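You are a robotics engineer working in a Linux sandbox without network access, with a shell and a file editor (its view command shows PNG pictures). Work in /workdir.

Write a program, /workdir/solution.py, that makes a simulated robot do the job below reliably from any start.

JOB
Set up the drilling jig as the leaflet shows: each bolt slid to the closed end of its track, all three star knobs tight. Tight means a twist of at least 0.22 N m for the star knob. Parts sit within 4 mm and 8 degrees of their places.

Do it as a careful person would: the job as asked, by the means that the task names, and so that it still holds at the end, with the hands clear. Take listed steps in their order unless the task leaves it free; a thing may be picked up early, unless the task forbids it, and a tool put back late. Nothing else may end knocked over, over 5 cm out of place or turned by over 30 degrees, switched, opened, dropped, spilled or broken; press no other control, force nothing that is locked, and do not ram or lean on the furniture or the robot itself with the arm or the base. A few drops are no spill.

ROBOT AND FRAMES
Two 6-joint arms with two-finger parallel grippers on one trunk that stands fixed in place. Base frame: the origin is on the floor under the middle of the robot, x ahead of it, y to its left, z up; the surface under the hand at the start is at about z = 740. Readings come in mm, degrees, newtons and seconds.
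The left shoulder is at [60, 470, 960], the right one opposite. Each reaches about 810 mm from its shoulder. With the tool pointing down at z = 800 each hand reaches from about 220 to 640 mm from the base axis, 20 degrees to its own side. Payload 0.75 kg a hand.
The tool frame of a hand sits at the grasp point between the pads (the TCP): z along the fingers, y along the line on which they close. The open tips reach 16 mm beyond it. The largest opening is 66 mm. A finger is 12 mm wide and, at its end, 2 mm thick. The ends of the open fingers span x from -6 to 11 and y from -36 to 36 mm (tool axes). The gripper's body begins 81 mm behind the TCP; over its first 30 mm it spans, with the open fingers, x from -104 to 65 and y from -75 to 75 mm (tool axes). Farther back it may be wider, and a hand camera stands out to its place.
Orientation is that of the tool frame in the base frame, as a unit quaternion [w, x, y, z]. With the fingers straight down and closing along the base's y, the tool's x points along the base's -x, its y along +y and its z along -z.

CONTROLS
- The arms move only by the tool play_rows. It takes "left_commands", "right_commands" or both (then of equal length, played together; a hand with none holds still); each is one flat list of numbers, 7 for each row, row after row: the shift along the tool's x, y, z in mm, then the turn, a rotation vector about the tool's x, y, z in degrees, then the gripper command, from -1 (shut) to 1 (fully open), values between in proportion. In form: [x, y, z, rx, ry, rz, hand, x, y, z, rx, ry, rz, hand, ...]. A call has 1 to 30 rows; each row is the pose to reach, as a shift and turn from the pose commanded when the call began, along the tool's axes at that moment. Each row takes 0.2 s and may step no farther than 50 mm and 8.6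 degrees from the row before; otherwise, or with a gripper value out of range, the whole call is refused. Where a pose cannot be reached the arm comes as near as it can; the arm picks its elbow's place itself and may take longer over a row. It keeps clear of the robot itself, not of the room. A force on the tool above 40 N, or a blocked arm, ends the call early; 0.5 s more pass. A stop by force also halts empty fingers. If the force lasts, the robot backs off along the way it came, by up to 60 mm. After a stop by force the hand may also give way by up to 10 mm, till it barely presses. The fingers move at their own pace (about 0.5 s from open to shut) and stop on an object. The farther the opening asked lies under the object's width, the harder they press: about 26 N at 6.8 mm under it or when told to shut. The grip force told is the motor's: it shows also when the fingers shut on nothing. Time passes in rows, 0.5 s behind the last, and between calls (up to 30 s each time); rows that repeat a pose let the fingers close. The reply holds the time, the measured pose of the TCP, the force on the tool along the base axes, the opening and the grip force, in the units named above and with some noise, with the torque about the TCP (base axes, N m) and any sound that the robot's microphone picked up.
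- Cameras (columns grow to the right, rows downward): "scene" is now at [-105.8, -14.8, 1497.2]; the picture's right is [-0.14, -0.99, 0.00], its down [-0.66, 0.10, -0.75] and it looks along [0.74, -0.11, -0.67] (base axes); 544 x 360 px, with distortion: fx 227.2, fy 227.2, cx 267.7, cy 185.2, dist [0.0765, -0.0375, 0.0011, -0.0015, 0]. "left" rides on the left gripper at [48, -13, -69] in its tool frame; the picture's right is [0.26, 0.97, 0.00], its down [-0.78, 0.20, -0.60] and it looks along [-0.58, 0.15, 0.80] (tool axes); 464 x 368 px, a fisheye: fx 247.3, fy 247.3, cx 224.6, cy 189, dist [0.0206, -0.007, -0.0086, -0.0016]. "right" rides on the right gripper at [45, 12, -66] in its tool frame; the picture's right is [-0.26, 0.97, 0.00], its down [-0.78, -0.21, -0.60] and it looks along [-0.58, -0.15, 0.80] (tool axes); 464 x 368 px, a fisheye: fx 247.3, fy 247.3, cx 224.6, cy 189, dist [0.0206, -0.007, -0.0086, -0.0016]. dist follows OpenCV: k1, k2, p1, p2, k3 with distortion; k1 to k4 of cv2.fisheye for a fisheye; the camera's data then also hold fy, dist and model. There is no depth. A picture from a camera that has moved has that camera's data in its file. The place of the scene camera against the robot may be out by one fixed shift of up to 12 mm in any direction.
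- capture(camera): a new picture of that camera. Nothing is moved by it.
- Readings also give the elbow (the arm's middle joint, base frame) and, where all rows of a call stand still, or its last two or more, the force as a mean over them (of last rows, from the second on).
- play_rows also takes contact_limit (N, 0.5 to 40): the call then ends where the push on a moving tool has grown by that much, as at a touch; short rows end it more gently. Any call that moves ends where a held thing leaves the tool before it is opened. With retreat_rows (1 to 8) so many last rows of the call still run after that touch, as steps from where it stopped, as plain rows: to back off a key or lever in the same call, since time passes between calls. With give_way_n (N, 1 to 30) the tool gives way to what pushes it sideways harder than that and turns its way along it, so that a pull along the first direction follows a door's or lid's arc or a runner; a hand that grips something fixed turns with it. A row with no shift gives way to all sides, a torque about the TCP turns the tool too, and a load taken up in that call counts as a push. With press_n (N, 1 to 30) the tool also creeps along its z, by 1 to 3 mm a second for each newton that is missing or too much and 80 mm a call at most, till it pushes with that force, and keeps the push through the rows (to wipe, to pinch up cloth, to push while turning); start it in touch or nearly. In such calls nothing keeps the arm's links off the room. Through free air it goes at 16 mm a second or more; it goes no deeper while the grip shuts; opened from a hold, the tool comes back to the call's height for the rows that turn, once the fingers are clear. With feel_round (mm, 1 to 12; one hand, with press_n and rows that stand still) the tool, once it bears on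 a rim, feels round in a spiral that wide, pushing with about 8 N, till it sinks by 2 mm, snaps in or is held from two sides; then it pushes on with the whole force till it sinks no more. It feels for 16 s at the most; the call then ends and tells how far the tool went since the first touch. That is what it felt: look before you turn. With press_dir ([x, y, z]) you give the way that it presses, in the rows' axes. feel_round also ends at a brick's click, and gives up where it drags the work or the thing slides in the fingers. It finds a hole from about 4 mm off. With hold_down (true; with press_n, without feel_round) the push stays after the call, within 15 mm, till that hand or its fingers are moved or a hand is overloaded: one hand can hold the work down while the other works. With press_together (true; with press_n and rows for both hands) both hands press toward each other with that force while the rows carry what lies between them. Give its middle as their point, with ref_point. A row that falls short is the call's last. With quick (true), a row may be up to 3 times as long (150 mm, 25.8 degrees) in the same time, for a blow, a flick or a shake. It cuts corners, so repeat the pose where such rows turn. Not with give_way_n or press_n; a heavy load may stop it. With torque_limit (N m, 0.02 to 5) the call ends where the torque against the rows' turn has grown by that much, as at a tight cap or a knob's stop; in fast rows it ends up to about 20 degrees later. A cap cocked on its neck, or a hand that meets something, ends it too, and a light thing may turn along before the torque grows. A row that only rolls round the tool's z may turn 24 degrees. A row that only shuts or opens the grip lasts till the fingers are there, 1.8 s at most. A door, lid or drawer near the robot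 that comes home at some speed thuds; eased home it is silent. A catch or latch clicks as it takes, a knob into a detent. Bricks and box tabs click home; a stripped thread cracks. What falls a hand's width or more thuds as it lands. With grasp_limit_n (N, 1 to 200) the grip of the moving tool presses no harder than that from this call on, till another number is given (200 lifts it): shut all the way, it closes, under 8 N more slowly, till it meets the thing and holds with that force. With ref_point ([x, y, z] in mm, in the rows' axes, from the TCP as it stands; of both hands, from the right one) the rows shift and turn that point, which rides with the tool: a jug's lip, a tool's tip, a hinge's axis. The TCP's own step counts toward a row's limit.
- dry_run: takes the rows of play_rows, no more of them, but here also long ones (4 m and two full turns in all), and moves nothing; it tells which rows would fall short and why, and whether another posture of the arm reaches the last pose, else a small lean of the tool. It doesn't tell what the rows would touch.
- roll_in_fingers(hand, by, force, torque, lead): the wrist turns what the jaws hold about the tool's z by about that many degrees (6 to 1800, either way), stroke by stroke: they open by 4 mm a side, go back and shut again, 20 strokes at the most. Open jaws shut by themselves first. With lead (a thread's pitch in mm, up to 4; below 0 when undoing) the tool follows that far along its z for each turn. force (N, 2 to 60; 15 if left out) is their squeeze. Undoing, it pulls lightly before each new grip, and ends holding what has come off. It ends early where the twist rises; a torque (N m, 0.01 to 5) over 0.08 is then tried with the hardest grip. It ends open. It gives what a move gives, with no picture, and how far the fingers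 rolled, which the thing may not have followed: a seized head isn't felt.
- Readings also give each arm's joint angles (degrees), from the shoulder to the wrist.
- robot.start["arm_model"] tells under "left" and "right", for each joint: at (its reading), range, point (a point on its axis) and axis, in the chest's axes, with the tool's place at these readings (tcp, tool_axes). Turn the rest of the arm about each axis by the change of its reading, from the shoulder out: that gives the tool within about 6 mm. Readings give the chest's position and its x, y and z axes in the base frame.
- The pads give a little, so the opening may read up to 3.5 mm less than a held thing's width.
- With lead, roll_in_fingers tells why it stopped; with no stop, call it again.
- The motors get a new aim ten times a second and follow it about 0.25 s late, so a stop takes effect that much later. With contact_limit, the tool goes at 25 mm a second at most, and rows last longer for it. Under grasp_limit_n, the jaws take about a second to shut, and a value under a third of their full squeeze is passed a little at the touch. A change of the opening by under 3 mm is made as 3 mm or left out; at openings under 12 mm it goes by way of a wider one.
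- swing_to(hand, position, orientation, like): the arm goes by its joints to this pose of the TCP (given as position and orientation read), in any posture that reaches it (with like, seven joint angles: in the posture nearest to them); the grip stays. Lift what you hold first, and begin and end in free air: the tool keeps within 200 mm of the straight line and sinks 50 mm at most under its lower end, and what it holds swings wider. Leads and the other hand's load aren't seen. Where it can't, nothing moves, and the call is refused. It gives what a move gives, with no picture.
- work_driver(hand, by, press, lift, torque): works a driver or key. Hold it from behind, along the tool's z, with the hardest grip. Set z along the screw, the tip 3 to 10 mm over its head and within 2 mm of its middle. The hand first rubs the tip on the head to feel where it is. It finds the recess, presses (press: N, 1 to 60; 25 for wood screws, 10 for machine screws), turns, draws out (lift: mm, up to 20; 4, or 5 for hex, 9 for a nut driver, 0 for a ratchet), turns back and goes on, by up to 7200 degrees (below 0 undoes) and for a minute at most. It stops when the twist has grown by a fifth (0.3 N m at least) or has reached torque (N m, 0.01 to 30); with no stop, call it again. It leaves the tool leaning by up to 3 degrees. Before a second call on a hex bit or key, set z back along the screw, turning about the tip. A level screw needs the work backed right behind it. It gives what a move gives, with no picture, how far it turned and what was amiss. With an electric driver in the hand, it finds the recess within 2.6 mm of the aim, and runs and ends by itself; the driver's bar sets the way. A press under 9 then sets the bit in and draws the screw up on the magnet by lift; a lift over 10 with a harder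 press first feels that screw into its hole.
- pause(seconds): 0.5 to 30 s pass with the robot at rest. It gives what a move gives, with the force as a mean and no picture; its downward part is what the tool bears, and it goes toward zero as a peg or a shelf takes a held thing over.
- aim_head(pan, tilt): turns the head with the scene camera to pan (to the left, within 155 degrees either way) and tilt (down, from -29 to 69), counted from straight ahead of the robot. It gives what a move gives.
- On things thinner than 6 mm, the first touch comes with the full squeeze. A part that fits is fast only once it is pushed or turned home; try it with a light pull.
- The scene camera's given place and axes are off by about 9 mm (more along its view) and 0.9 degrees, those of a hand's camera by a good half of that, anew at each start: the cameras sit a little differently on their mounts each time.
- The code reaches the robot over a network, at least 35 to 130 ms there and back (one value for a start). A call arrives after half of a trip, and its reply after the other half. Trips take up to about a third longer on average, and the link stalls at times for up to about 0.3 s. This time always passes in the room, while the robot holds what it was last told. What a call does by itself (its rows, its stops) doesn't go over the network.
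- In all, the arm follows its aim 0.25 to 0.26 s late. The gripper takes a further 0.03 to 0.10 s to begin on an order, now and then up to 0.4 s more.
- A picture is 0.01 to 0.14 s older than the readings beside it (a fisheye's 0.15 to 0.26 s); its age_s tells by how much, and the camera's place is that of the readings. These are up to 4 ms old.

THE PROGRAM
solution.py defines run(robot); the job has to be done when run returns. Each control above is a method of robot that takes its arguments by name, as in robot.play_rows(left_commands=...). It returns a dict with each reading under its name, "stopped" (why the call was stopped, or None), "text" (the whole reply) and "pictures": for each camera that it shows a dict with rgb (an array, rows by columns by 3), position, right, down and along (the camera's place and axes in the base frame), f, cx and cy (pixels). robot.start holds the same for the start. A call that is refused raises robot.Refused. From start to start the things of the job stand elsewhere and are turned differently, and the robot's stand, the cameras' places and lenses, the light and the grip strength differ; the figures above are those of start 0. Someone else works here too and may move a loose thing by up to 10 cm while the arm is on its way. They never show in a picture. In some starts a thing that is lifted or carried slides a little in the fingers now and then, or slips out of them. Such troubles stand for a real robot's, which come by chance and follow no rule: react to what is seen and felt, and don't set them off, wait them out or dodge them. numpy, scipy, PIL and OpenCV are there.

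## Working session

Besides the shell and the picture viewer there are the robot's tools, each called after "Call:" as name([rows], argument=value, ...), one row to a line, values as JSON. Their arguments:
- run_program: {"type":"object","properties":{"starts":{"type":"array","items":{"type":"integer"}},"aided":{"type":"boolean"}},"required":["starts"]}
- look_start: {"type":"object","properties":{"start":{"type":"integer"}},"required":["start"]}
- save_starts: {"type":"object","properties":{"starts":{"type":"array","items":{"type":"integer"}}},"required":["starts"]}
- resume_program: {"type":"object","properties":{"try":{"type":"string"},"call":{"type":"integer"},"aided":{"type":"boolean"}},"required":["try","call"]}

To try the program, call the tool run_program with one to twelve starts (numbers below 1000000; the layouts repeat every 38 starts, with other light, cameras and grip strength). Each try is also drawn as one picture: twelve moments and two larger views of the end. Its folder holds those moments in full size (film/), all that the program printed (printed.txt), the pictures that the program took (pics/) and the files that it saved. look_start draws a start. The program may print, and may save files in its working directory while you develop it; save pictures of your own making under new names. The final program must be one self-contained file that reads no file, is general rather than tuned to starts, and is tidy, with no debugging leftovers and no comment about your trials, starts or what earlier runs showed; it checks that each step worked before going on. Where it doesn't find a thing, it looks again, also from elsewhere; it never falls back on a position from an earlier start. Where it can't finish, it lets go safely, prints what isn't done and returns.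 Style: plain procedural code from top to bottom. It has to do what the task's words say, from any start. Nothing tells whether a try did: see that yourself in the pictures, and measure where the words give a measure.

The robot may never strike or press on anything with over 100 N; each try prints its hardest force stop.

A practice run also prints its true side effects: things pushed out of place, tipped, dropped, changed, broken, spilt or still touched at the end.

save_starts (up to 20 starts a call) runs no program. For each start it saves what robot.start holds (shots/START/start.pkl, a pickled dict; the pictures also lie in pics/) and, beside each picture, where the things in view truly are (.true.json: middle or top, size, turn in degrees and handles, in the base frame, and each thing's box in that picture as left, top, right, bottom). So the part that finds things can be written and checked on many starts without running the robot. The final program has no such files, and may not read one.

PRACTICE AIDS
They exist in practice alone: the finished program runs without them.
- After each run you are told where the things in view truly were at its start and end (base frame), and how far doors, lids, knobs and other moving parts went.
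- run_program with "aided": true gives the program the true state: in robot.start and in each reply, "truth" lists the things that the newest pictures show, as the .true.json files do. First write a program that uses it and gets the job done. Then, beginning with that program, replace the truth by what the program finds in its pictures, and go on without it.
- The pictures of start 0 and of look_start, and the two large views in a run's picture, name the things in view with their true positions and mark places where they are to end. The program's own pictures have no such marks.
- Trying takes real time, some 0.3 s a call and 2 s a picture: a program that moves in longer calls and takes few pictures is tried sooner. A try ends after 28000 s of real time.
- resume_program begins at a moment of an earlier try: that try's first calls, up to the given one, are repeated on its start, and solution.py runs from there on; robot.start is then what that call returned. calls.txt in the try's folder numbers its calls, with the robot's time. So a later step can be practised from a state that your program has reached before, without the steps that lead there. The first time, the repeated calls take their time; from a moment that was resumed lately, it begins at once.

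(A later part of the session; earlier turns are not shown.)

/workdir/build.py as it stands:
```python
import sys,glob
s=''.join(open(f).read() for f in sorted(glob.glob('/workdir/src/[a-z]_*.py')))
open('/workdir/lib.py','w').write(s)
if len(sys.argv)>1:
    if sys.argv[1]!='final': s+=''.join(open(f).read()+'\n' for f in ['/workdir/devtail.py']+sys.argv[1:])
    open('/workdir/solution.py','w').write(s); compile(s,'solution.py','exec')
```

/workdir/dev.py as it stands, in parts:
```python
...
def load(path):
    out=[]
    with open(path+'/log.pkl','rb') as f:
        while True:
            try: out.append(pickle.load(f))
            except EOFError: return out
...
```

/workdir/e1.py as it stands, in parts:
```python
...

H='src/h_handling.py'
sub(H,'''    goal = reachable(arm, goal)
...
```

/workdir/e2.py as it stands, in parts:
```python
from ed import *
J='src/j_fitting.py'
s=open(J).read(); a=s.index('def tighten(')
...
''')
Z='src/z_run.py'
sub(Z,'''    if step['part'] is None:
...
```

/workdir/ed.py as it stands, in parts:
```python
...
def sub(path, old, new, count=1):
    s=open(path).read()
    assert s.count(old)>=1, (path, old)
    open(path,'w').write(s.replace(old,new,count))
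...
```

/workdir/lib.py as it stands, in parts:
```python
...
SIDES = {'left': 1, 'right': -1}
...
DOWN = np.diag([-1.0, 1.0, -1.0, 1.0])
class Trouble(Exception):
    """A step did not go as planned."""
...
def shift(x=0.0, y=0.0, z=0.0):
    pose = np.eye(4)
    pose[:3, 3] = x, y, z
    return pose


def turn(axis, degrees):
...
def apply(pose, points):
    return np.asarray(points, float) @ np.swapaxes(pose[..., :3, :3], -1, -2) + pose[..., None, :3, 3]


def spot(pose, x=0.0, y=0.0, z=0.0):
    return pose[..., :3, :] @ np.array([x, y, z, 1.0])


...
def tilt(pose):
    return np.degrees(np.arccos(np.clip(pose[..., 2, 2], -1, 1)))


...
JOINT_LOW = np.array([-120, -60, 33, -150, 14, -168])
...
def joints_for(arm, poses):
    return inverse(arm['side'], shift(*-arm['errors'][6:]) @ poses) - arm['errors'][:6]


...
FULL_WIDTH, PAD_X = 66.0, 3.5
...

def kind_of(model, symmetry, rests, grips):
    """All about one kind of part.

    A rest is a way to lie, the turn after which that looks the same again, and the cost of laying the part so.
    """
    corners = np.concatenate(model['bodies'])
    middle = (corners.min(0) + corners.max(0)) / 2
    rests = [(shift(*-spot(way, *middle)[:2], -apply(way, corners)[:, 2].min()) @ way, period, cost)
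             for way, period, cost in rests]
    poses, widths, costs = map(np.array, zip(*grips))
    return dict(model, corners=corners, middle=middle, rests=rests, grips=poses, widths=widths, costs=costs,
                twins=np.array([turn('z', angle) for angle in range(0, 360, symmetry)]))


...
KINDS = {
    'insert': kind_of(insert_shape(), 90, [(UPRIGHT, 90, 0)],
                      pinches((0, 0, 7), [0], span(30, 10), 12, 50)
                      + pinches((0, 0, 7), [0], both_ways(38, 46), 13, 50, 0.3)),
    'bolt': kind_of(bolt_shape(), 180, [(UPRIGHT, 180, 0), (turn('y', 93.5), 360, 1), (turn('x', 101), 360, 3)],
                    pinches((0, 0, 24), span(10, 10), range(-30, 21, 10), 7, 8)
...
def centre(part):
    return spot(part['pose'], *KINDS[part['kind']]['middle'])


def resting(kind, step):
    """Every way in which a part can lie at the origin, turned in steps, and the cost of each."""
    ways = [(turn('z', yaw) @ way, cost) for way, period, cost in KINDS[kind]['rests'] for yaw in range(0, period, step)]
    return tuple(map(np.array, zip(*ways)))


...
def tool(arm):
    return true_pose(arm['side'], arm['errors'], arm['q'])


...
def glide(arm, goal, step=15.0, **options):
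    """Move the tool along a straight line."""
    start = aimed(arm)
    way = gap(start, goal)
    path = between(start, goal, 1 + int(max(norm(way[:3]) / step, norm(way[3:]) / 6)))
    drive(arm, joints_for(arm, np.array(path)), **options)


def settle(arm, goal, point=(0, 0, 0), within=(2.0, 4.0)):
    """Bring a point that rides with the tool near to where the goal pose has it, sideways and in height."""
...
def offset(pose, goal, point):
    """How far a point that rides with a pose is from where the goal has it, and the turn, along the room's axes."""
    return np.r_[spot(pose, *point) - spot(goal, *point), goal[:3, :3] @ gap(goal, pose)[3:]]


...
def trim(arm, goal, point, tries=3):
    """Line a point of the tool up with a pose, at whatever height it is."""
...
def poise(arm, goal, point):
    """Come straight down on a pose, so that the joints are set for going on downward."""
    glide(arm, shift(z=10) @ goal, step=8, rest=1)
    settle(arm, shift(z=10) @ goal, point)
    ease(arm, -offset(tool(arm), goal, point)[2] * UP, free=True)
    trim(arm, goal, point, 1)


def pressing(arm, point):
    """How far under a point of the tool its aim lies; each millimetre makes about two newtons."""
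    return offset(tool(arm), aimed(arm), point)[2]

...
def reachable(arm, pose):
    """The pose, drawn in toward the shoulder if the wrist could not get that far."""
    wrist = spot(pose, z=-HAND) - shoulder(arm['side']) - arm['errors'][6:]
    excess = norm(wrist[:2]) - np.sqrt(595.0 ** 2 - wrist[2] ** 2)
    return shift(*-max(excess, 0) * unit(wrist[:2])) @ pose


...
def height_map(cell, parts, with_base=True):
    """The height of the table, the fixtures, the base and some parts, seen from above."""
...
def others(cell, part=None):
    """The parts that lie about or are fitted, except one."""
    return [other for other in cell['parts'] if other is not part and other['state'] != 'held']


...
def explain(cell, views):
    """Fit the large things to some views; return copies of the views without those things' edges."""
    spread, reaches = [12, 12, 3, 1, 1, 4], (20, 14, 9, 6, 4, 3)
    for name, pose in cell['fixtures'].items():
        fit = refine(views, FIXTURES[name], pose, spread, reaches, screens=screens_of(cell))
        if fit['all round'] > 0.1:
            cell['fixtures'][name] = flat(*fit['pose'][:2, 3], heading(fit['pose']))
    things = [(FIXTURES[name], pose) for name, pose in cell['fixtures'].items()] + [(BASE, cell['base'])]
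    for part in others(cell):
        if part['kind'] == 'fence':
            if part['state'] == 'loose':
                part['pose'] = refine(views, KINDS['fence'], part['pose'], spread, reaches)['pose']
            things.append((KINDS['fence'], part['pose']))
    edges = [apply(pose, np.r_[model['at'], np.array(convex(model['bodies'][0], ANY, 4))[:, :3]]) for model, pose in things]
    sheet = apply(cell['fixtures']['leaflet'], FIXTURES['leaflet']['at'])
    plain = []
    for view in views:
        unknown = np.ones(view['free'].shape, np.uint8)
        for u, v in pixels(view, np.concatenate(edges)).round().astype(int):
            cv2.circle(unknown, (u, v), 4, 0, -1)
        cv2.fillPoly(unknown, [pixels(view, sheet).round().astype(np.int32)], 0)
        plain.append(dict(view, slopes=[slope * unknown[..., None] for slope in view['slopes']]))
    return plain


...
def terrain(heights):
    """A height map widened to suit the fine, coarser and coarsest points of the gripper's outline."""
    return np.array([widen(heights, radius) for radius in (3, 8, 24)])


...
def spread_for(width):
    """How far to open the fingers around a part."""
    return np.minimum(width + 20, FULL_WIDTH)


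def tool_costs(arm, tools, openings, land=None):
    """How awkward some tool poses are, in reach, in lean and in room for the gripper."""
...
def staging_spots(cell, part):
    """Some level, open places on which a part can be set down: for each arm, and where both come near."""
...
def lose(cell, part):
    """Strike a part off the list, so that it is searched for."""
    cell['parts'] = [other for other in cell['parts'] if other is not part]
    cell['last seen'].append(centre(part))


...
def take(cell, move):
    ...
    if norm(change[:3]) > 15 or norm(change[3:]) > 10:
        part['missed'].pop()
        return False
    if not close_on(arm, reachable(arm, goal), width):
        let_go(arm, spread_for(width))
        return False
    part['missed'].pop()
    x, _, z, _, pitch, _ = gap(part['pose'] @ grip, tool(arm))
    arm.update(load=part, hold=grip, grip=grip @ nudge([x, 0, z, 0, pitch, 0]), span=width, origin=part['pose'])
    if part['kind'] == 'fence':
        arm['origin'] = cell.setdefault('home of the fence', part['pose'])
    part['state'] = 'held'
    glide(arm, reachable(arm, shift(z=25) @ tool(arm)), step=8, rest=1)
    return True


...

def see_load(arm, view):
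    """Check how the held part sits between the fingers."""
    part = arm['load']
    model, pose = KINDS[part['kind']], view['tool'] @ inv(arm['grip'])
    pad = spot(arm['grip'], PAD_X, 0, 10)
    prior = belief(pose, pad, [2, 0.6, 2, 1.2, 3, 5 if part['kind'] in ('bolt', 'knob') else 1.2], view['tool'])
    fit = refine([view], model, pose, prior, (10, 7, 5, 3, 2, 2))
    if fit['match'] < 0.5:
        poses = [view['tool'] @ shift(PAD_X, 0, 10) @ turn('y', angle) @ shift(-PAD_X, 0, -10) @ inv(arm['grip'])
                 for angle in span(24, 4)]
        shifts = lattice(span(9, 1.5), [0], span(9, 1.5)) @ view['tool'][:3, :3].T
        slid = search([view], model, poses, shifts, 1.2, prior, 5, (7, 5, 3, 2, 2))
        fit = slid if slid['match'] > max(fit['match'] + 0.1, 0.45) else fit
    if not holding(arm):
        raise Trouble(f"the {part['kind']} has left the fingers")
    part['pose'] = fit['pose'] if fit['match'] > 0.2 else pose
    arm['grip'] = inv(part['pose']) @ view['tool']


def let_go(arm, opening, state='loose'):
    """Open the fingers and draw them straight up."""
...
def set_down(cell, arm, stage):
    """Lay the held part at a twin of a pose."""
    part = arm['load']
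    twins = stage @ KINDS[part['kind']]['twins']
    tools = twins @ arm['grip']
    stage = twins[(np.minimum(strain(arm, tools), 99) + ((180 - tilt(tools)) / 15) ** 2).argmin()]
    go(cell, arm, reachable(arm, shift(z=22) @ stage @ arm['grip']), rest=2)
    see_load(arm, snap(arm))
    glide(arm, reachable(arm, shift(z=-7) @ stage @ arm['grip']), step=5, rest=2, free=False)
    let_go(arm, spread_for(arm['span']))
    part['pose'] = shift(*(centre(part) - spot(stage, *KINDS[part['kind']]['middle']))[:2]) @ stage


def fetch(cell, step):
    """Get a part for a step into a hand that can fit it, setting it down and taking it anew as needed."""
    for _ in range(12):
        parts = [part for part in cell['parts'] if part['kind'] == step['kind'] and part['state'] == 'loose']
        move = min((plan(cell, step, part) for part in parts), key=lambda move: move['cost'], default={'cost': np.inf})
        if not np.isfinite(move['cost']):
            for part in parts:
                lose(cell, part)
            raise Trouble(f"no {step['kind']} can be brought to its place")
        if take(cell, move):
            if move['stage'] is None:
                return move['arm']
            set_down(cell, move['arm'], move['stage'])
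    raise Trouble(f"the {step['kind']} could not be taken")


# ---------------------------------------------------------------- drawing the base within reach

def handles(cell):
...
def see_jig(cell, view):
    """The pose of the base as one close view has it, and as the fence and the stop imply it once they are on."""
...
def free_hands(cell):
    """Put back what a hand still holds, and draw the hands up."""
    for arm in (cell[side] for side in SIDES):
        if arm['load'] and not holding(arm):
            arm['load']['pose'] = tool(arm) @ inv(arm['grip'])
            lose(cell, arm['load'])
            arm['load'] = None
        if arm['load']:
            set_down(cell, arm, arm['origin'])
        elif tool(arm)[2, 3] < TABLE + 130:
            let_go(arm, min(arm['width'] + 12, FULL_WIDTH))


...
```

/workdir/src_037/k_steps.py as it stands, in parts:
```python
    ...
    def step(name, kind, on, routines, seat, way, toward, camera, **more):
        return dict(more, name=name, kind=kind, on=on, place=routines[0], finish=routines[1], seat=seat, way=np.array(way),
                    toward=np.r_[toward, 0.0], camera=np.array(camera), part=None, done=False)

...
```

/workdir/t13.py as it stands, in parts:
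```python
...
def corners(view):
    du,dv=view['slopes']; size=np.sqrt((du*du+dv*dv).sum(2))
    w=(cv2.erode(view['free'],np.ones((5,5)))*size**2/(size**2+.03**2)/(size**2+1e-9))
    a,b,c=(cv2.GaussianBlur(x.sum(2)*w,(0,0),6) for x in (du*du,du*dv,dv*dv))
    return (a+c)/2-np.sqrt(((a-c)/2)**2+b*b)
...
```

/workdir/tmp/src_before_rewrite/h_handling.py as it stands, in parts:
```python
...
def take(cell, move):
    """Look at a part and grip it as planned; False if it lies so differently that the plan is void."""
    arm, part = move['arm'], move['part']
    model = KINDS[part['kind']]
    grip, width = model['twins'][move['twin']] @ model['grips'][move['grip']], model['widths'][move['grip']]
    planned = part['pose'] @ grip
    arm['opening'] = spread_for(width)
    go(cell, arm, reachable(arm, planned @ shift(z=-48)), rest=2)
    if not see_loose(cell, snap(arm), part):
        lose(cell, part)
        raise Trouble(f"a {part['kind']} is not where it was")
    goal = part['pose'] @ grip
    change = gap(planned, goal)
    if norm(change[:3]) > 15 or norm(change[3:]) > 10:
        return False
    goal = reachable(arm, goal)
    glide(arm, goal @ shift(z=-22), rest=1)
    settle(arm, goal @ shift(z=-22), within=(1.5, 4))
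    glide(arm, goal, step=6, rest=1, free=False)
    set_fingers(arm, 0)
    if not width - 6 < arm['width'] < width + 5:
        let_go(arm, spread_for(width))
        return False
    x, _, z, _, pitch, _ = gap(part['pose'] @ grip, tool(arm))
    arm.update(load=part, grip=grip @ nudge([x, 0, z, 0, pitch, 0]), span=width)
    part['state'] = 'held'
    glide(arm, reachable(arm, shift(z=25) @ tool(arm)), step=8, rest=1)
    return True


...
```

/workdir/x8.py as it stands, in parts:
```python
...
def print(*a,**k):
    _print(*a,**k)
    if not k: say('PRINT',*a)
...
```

```bash
cd /workdir && cat > e3.py <<'EOF'
from ed import *
sub('src/d_motion.py','''    glide(arm, shift(z=10) @ goal, step=8, rest=1)
    settle(arm, shift(z=10) @ goal, point)
''','''    if joints_for(arm, goal)[2] < JOINT_LOW[2] - 8:
        raise Trouble(f"the work is too far for the {arm['side']} arm")
    glide(arm, shift(z=10) @ goal, step=8, rest=1)
    settle(arm, shift(z=10) @ goal, point)
''')
sub('src/d_motion.py','''    trim(arm, goal, point, 1)


def pressing''','''    trim(arm, goal, point, 1)
    if norm(offset(tool(arm), goal, point)[:3]) > 18:
        raise Trouble(f"the {arm['side']} hand is held back")


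def pressing''')
B='src/b_parts.py'
sub(B,'''def kind_of(''','''def grounded(corners, way):
    """The pose of a part that is turned in some way and touches the ground, with its middle over the origin."""
    return shift(*-spot(way, *(corners.min(0) + corners.max(0)) / 2)[:2], -apply(way, corners)[:, 2].min()) @ way


def kind_of(''')
sub(B,'''    rests = [(shift(*-spot(way, *middle)[:2], -apply(way, corners)[:, 2].min()) @ way, period, cost)
             for way, period, cost in rests]
''','''    rests = [(grounded(corners, way), period, cost) for way, period, cost in rests]
''')
H='src/h_handling.py'
sub(H,'''span=width, origin=part['pose'])
    if part['kind'] == 'fence':
        arm['origin'] = cell.setdefault('home of the fence', part['pose'])
    part['state'] = 'held'
''','''span=width)
    part.setdefault('origin', part['pose'])
    part['state'] = 'held'
''')
sub(H,'''    glide(arm, reachable(arm, shift(z=-7) @ stage @ arm['grip']), step=5, rest=2, free=False)
    let_go(arm, spread_for(arm['span']))
''','''    try:
        glide(arm, reachable(arm, shift(z=-7) @ stage @ arm['grip']), step=5, rest=2, free=False)
    finally:
        let_go(arm, spread_for(arm['span']))
''')
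sub(H,'''def fetch(cell, step):''','''def safe_place(cell, arm):
    """Where the hand can lay a part as it holds it now: in a way of lying if possible, else just as it hangs."""
    part, model = arm['load'], KINDS[arm['load']['kind']]
    if part['kind'] == 'fence':
        return cell['home of the fence']
    ways, extra = resting(part['kind'], 20)
    hanging = [grounded(model['corners'], turn('z', yaw) @ DOWN @ inv(arm['grip'])) for yaw in range(0, 360, 30)]
    stages = np.concatenate([shift(*point) @ np.r_[ways, hanging] for point in staging_spots(cell, part)])
    tools, land = stages[:, None] @ model['twins'] @ arm['grip'], terrain(height_map(cell, others(cell)))
    cost = tool_costs(arm, tools, spread_for(arm['span']), land).min(1) + np.resize(np.r_[extra, np.full(12, 8)], len(stages))
    return stages[(cost + np.maximum(cell['edge'] + 100 - stages[:, 0, 3], 0) / 30).argmin()]


def fetch(cell, step):''')
sub(H,'''    part.setdefault('origin', part['pose'])
''','''    if part['kind'] == 'fence':
        cell.setdefault('home of the fence', part['pose'])
''')
sub(H,'''            set_down(cell, move['arm'], move['stage'])
''','''            set_down(cell, move['arm'], move['stage'])
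        elif len(move['part']['missed']) > 3:
            lose(cell, move['part'])
            cell['false leads'].append(centre(move['part']))
            break
''')
sub('src/z_run.py',"set_down(cell, arm, arm['origin'])","set_down(cell, arm, safe_place(cell, arm))")
sub('src/j_fitting.py','''    see_load(arm, view)
    jig = see_jig(cell, view)
''','''    see_load(arm, view)
    slid = offset(arm['grip'], arm['hold'], (PAD_X, 0, 10))
    if norm(slid[:3]) > 12 or norm(slid[3:]) > 14:
        raise Trouble(f"{step['name']} has slid in the fingers")
    jig = see_jig(cell, view)
''')
EOF
python e3.py; grep -n "origin'" src/*.py devtail.py x8.py; cat > t55.py <<'EOF'
from off import *
# grip vs hold at each fetch checkpoint; safe_place for each
import lib
for run in sys.argv[1:]:
  for f in sorted(glob.glob(f'runs/{run}/ck_*.pkl'),key=lambda f:int(f.split('ck_')[1][:-4])):
    n,cell=pickle.load(open(f,'rb'))
    for s in SIDES:
        arm=cell[s]
        if arm['load']:
            t0=time.time(); st=safe_place(cell,arm); T=st@KINDS[arm['load']['kind']]['twins']@arm['grip']
            print(run,n,arm['load']['kind'],s,spot(st),'tilt %.0f'%tilt(st),'lean %.0f'%(180-tilt(T)).min(),'slid',offset(arm['grip'],arm['hold'],(PAD_X,0,10)),'%.1fs'%(time.time()-t0))
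EOF
python build.py x8.py; python t55.py 040_start36 040_start35 040_start28
```

```text
040_start36 103 insert left [398. -10. 766.] tilt 0 lean 0 slid [ 0.8  0.  -1.8  0.   0.1  0. ] 0.2s
040_start36 155 bolt right [398. -10. 766.] tilt 0 lean 20 slid [-3.1  0.5  1.4 -0.  -0.1  0. ] 0.2s
040_start36 225 bolt left [498. 500. 740.] tilt 0 lean 0 slid [0.1 0.  2.2 0.  0.1 0. ] 0.2s
040_start36 294 fence right [ 505.6 -167.   747.8] tilt 1 lean 11 slid [-1.8  0.   0.2  0.   0.2  0. ] 0.0s
040_start36 334 knob left [458. 260. 740.] tilt 0 lean 0 slid [ 1.4  2.4  2.2  0.  -0.  -0. ] 0.2s
040_start36 428 knob left [488. 380. 749.] tilt 0 lean 0 slid [-0.9  0.  -1.2  0.   0.3  0. ] 0.2s
040_start36 522 bolt left [478. 340. 749.] tilt 0 lean 0 slid [-2.4  0.   0.5  0.   0.3  0. ] 0.2s
040_start36 599 stop left [448.   19.  777.1] tilt 44 lean 35 slid [ 0.   0.2  0.7  0.1 -0.   0. ] 0.2s
040_start35 78 insert right [ 470. -310.  749.] tilt 0 lean 30 slid [-0.  -1.3  1.2 -0.5  0.   0. ] 0.2s
040_start35 192 bolt left [410. 200. 766.] tilt 0 lean 0 slid [-0.8  0.  -0.1  0.   0.2  0. ] 0.2s
040_start35 259 bolt left [450. 200. 766.] tilt 0 lean 20 slid [-1.1  0.   0.5  0.  -0.   0. ] 0.2s
040_start35 354 fence right [ 545.4 -214.4  747.2] tilt 1 lean 10 slid [ 0.8  0.   0.5  0.  -0.1  0. ] 0.0s
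040_start35 436 knob left [500. 300. 749.] tilt 0 lean 0 slid [-2.   0.   0.2  0.   0.3  0. ] 0.2s
040_start35 587 knob left [500. 350. 749.] tilt 0 lean 0 slid [-0.1  0.  -1.8  0.   0.2  0. ] 0.2s
040_start35 694 bolt left [480. 330. 749.] tilt 0 lean 0 slid [ 0.9  0.  -1.   0.   0.1  0. ] 0.2s
040_start35 829 stop left [533.1 318.4 760.1] tilt 44 lean 53 slid [-0.  -2.   1.1 -0.2  0.   0. ] 0.2s
040_start35 902 knob left [480. 330. 749.] tilt 0 lean 0 slid [ 0.6  0.   1.8  0.  -0.   0. ] 0.2s
040_start28 89 insert left [408. 210. 766.] tilt 0 lean 0 slid [-0.8  0.  -1.   0.   0.1  0. ] 0.2s
040_start28 132 bolt left [378. 200. 766.] tilt 0 lean 0 slid [ 0.6  0.  -0.   0.  -0.1  0. ] 0.2s
040_start28 200 bolt left [378. 200. 766.] tilt 0 lean 10 slid [-1.5  0.   3.   0.   0.4  0. ] 0.2s
040_start28 375 fence right [ 448.5 -124.6  750.2] tilt 1 lean 20 slid [-0.7  0.   2.8  0.   0.   0. ] 0.0s
040_start28 427 fence left [ 448.5 -124.6  750.2] tilt 1 lean 1 slid [ 1.2  0.   0.5  0.  -0.3  0. ] 0.0s
040_start28 486 knob left [378. 300. 740.] tilt 0 lean 0 slid [ 0.   0.   0.2  0.  -0.1  0. ] 0.2s
040_start28 626 knob left [458. 290. 740.] tilt 0 lean 0 slid [ 1.1 -1.9  0.7 -0.2 -0.1 -0. ] 0.2s
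040_start28 720 bolt left [458. 290. 740.] tilt 0 lean 0 slid [ 0.3 -0.1  0.  -0.  -0.1 -0. ] 0.2s
040_start28 811 stop right [348.  -21.  751.1] tilt 44 lean 7 slid [ 0.   0.5  4.7  0.7 -0.  -0. ] 0.2s
040_start28 863 knob left [488. 370. 749.] tilt 0 lean 0 slid [ 0.5 -0.8  1.3 -0.2 -0.1 -0. ] 0.2s
```

```bash
cd /workdir; ls; wc -l src/*.py; ls runs | tail -15
```

```text
__pycache__
build.py
dev.py
devtail.py
e1.py
e2.py
e3.py
ed.py
edge.py
geo.py
k.sh
kin.py
lib.py
mod.py
mont.py
n.sh
off.py
pics
runs
shots
solution.py
src
src_037
src_040
start0
t1.py
t10.py
t11.py
t12.py
t13.py
t14.py
t15.py
t16.py
t17.py
t18.py
t19.py
t2.py
t20.py
t21.py
t22.py
t23.py
t24.py
t25.py
t26.py
t27.py
t28.py
t29.py
t3.py
t30.py
t31.py
t32.py
t33.py
t34.py
t35.py
t36.py
t37.py
t38.py
t39.py
t4.py
t40.py
t41.py
t42.py
t43.py
t44.py
t45.py
t46.py
t47.py
t48.py
t49.py
t5.py
t50.py
t51.py
t52.py
t53.py
t54.py
t55.py
t6.py
t7.py
t8.py
t9.py
tab.py
tmp
v.py
w.py
x1.py
x2.py
x3.py
x4.py
x5.py
x6.py
x7.py
x8.py
x9.py
   147 src/a_geometry.py
   182 src/b_models.py
    96 src/b_parts.py
   210 src/c_vision.py
   244 src/d_motion.py
   107 src/e_calibration.py
   193 src/f_survey.py
   171 src/g_plan.py
   242 src/h_handling.py
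    78 src/i_base.py
   563 src/j_fitting.py
    51 src/k_steps.py
   107 src/z_run.py
  2391 total
037_start27
038_start17
039_start17
040_start28
040_start29
040_start30
040_start31
040_start32
040_start33
040_start34
040_start35
040_start36
040_start37
040_start55
040_start61
```

```bash
cd /workdir; python build.py x8.py && cp -r src src_041 && python -c "import ast;ast.parse(open('solution.py').read())"; cat x8.py; cat devtail.py
```

```text
def rel_truth(cell):
    b=true_of('jig base',spot(cell['base']))
    if not b: return
    for flip in (0,180):
        B=flat(*b['centre'][:2],b['yaw']+flip)
        if abs(wrap(heading(B)-heading(cell['base'])))<90: break
    say('   true',*['%s %s %d %d;'%(t['name'].split()[1],np.round(p).astype(int),round(wrap(t['yaw']-heading(B))),t['tilt']) for t in DEV['truth'] for p in [spot(inv(B),*t['centre'])] if t['name'] in NAMES.values() and abs(p[0])<170 and abs(p[1])<130])
def _d0(cell,step): checkpoint(cell,'%d'%DEV['n']); say('STEP',step['name'])
spy('do_step',lambda r,m,cell,step: rel_truth(cell),_d0)
def _f(r,m,cell,step): checkpoint(cell,'%d'%DEV['n'])
spy('fetch',_f)
def _su(r,m,cell,arm,step):
    tb=true_of('track bolt',spot(tool(arm))); tB=true_of('jig base',spot(cell['base']))
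    if tb and tB: say(' yerr',wrap(tb['yaw']-tB['yaw']-heading(inv(cell['base'])@tool(arm)@inv(arm['grip'])),90),'tilt',tb['tilt'],'at',spot(inv(arm['grip']),z=15),'lean',180-tilt(tool(arm)),'elbow',arm['q'][2],'head',heading(inv(cell['base'])@tool(arm)))
spy('stand_up',_su)
_print=print
def print(*a,**k):
    _print(*a,**k)
    if not k: say('PRINT',*a)
_work=work
def work(cell,steps):
    cell['steps']=steps
    try: _work(cell,steps)
    except Exception: say('CRASH',traceback.format_exc())
    say('cpu',time.process_time()-DEV['t0'])
_run=run
def run(robot): _run(Logged(robot))


# ================= development hooks
import pickle, os, sys, time, json, traceback
np.set_printoptions(precision=1, suppress=True, linewidth=200)
DEV = {'n': 0, 'views': None, 'truth': {}, 'log': None, 't0': time.process_time(), 'clock': 0, 'cell': None}
def say(*a):
    with open('notes.txt', 'a') as f: f.write(' '.join(['[%d %.0fs]' % (DEV['n'], DEV['clock'])] + [str(round(float(x), 2) if isinstance(x, (float, np.floating)) else x) for x in a]) + '\n')
class Logged:
    def __init__(s, robot):
        s.r = robot; s.start = robot.start; s.Refused = robot.Refused
        DEV['log'] = open('log.pkl', 'wb'); DEV['views'] = open('views.pkl', 'wb'); DEV['last'] = robot.start
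        DEV['truth'] = robot.start.get('truth')
    def __getattr__(s, name):
        def call(**k):
            DEV['n'] += 1
            r = getattr(s.r, name)(**k)
            if r.get('truth') is not None and name == 'capture': DEV['truth'] = r['truth']
            DEV['clock'] = r.get('clock', DEV['clock'])
            pickle.dump((DEV['n'], name, k, {a: b for a, b in r.items() if a != 'pictures'}), DEV['log']); DEV['log'].flush()
            if r.get('stopped') or r.get('heard'): say('  <%s>' % name, (r.get('stopped') or '').split(';')[0], r.get('heard') or '')
            return r
        return call
def keep_view(view, **more):
    v = {k: x for k, x in view.items() if k not in ('slopes', 'tone', 'free', 'legible')}
    view['n'] = DEV['n']; v.update(more, n=DEV['n'], truth=DEV['truth'], tag=DEV.get('tag'))
    pickle.dump(v, DEV['views']); DEV['views'].flush()
    return view
_snap, _look_over = snap, look_over
def snap(arm): return keep_view(_snap(arm), side=arm['side'], mount=arm['mount'], width=arm['width'], errors=arm['errors'])
def look_over(cell): return keep_view(_look_over(cell), side='scene')
def strip(cell):
    robot = cell.pop('robot'); keep = {s: (cell[s].pop('robot'), cell[s].pop('reply')) for s in SIDES}
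    steps = cell['steps']; cell['steps'] = [(t['part'], t['done']) for t in steps]
    data = pickle.dumps((DEV['n'], cell)); cell['steps'] = steps
    cell['robot'] = robot; cell.setdefault('vain drags',0)
    for s in SIDES: cell[s]['robot'], cell[s]['reply'] = keep[s]
    return data
def checkpoint(cell, name):
    open('ck_%s.pkl' % name, 'wb').write(strip(cell)); say('checkpoint', name, 'cpu %.0f' % (time.process_time() - DEV['t0']))
def restore(robot, path):
    DEV['n'], cell = pickle.load(open('/workdir/runs/' + path, 'rb')); cell['robot'] = robot
    for side in SIDES: cell[side].update(robot=robot, reply=robot.start); cell[side].setdefault('adrift',False)
    steps = steps_of_leaflet()
    for t, (part, done) in zip(steps, cell['steps']): t.update(part=part, done=done)
    cell['steps'] = steps
    return cell
def overlay(view, kind, pose):
    with open('fits.pkl', 'ab') as f: pickle.dump((view['n'], kind, pose), f)
def spy(name, after=None, before=None):
    inner = globals()[name]
    def outer(*a, **k):
        memo = before(*a, **k) if before else None
        r = inner(*a, **k)
        if after: after(r, memo, *a, **k)
        return r
    globals()[name] = outer
def true_of(name, near):
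    c = [t for t in DEV['truth'] or [] if t['name'] == name]
    return min(c, key=lambda t: norm(np.array(t['centre']) - near)) if c else None
NAMES = {'bolt': 'track bolt', 'knob': 'star knob', 'stop': 'fence stop', 'insert': 'backing insert', 'fence': 'jig fence'}
def _refine_spy(r, m, *a, **k): DEV['fit'] = r
spy('refine', _refine_spy)
def _b(r, m, cell, view): say(' base', gap(m, r), 'm', DEV['fit']['match']); overlay(view, 'base', r)
def _l(r, m, cell, view, part): say(' loose', part['kind'], r, centre(part), 'moved', gap(m, part['pose']), 'm', part['match'], 'tilt', tilt(part['pose'])); overlay(view, part['kind'], part['pose'])
spy('see_loose', _l, lambda cell, view, part: part['pose'])
def _h(r, m, arm, view): say(' load', arm['load']['kind'], 'w', arm['width'], 'moved', gap(m, arm['grip']), 'm', DEV['fit']['match']); overlay(view, arm['load']['kind'], arm['load']['pose'])
spy('see_load', _h, lambda arm, view: arm['grip'])
def _t0(cell, move):
    t = move['part']['pose'] @ KINDS[move['part']['kind']]['twins'][move['twin']] @ KINDS[move['part']['kind']]['grips'][move['grip']]
    say('take', move['part']['kind'], move['arm']['side'], 'cost', move['cost'], 'grip', move['grip'], 'lean', 180 - tilt(t), 'to', None if move['stage'] is None else (spot(move['stage']), round(float(tilt(move['stage'])))))
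spy('take', lambda r, m, cell, move: say(' took', r, 'w', move['arm']['width']), _t0)
spy('drag_base', lambda r, m, cell, t: say(' dragged to', spot(cell['base']), heading(cell['base'])), lambda cell, t: say('drag', spot(cell['base']), heading(cell['base']), '->', spot(t), heading(t)))
spy('better_place', lambda r, m, *a: say('place cost', r[1], 'staying', r[2]))
spy('gather', lambda r, m, cell, views: say('parts', ' '.join('%s %.2f' % (p['kind'][:2], p['match']) for p in cell['parts'])))
```

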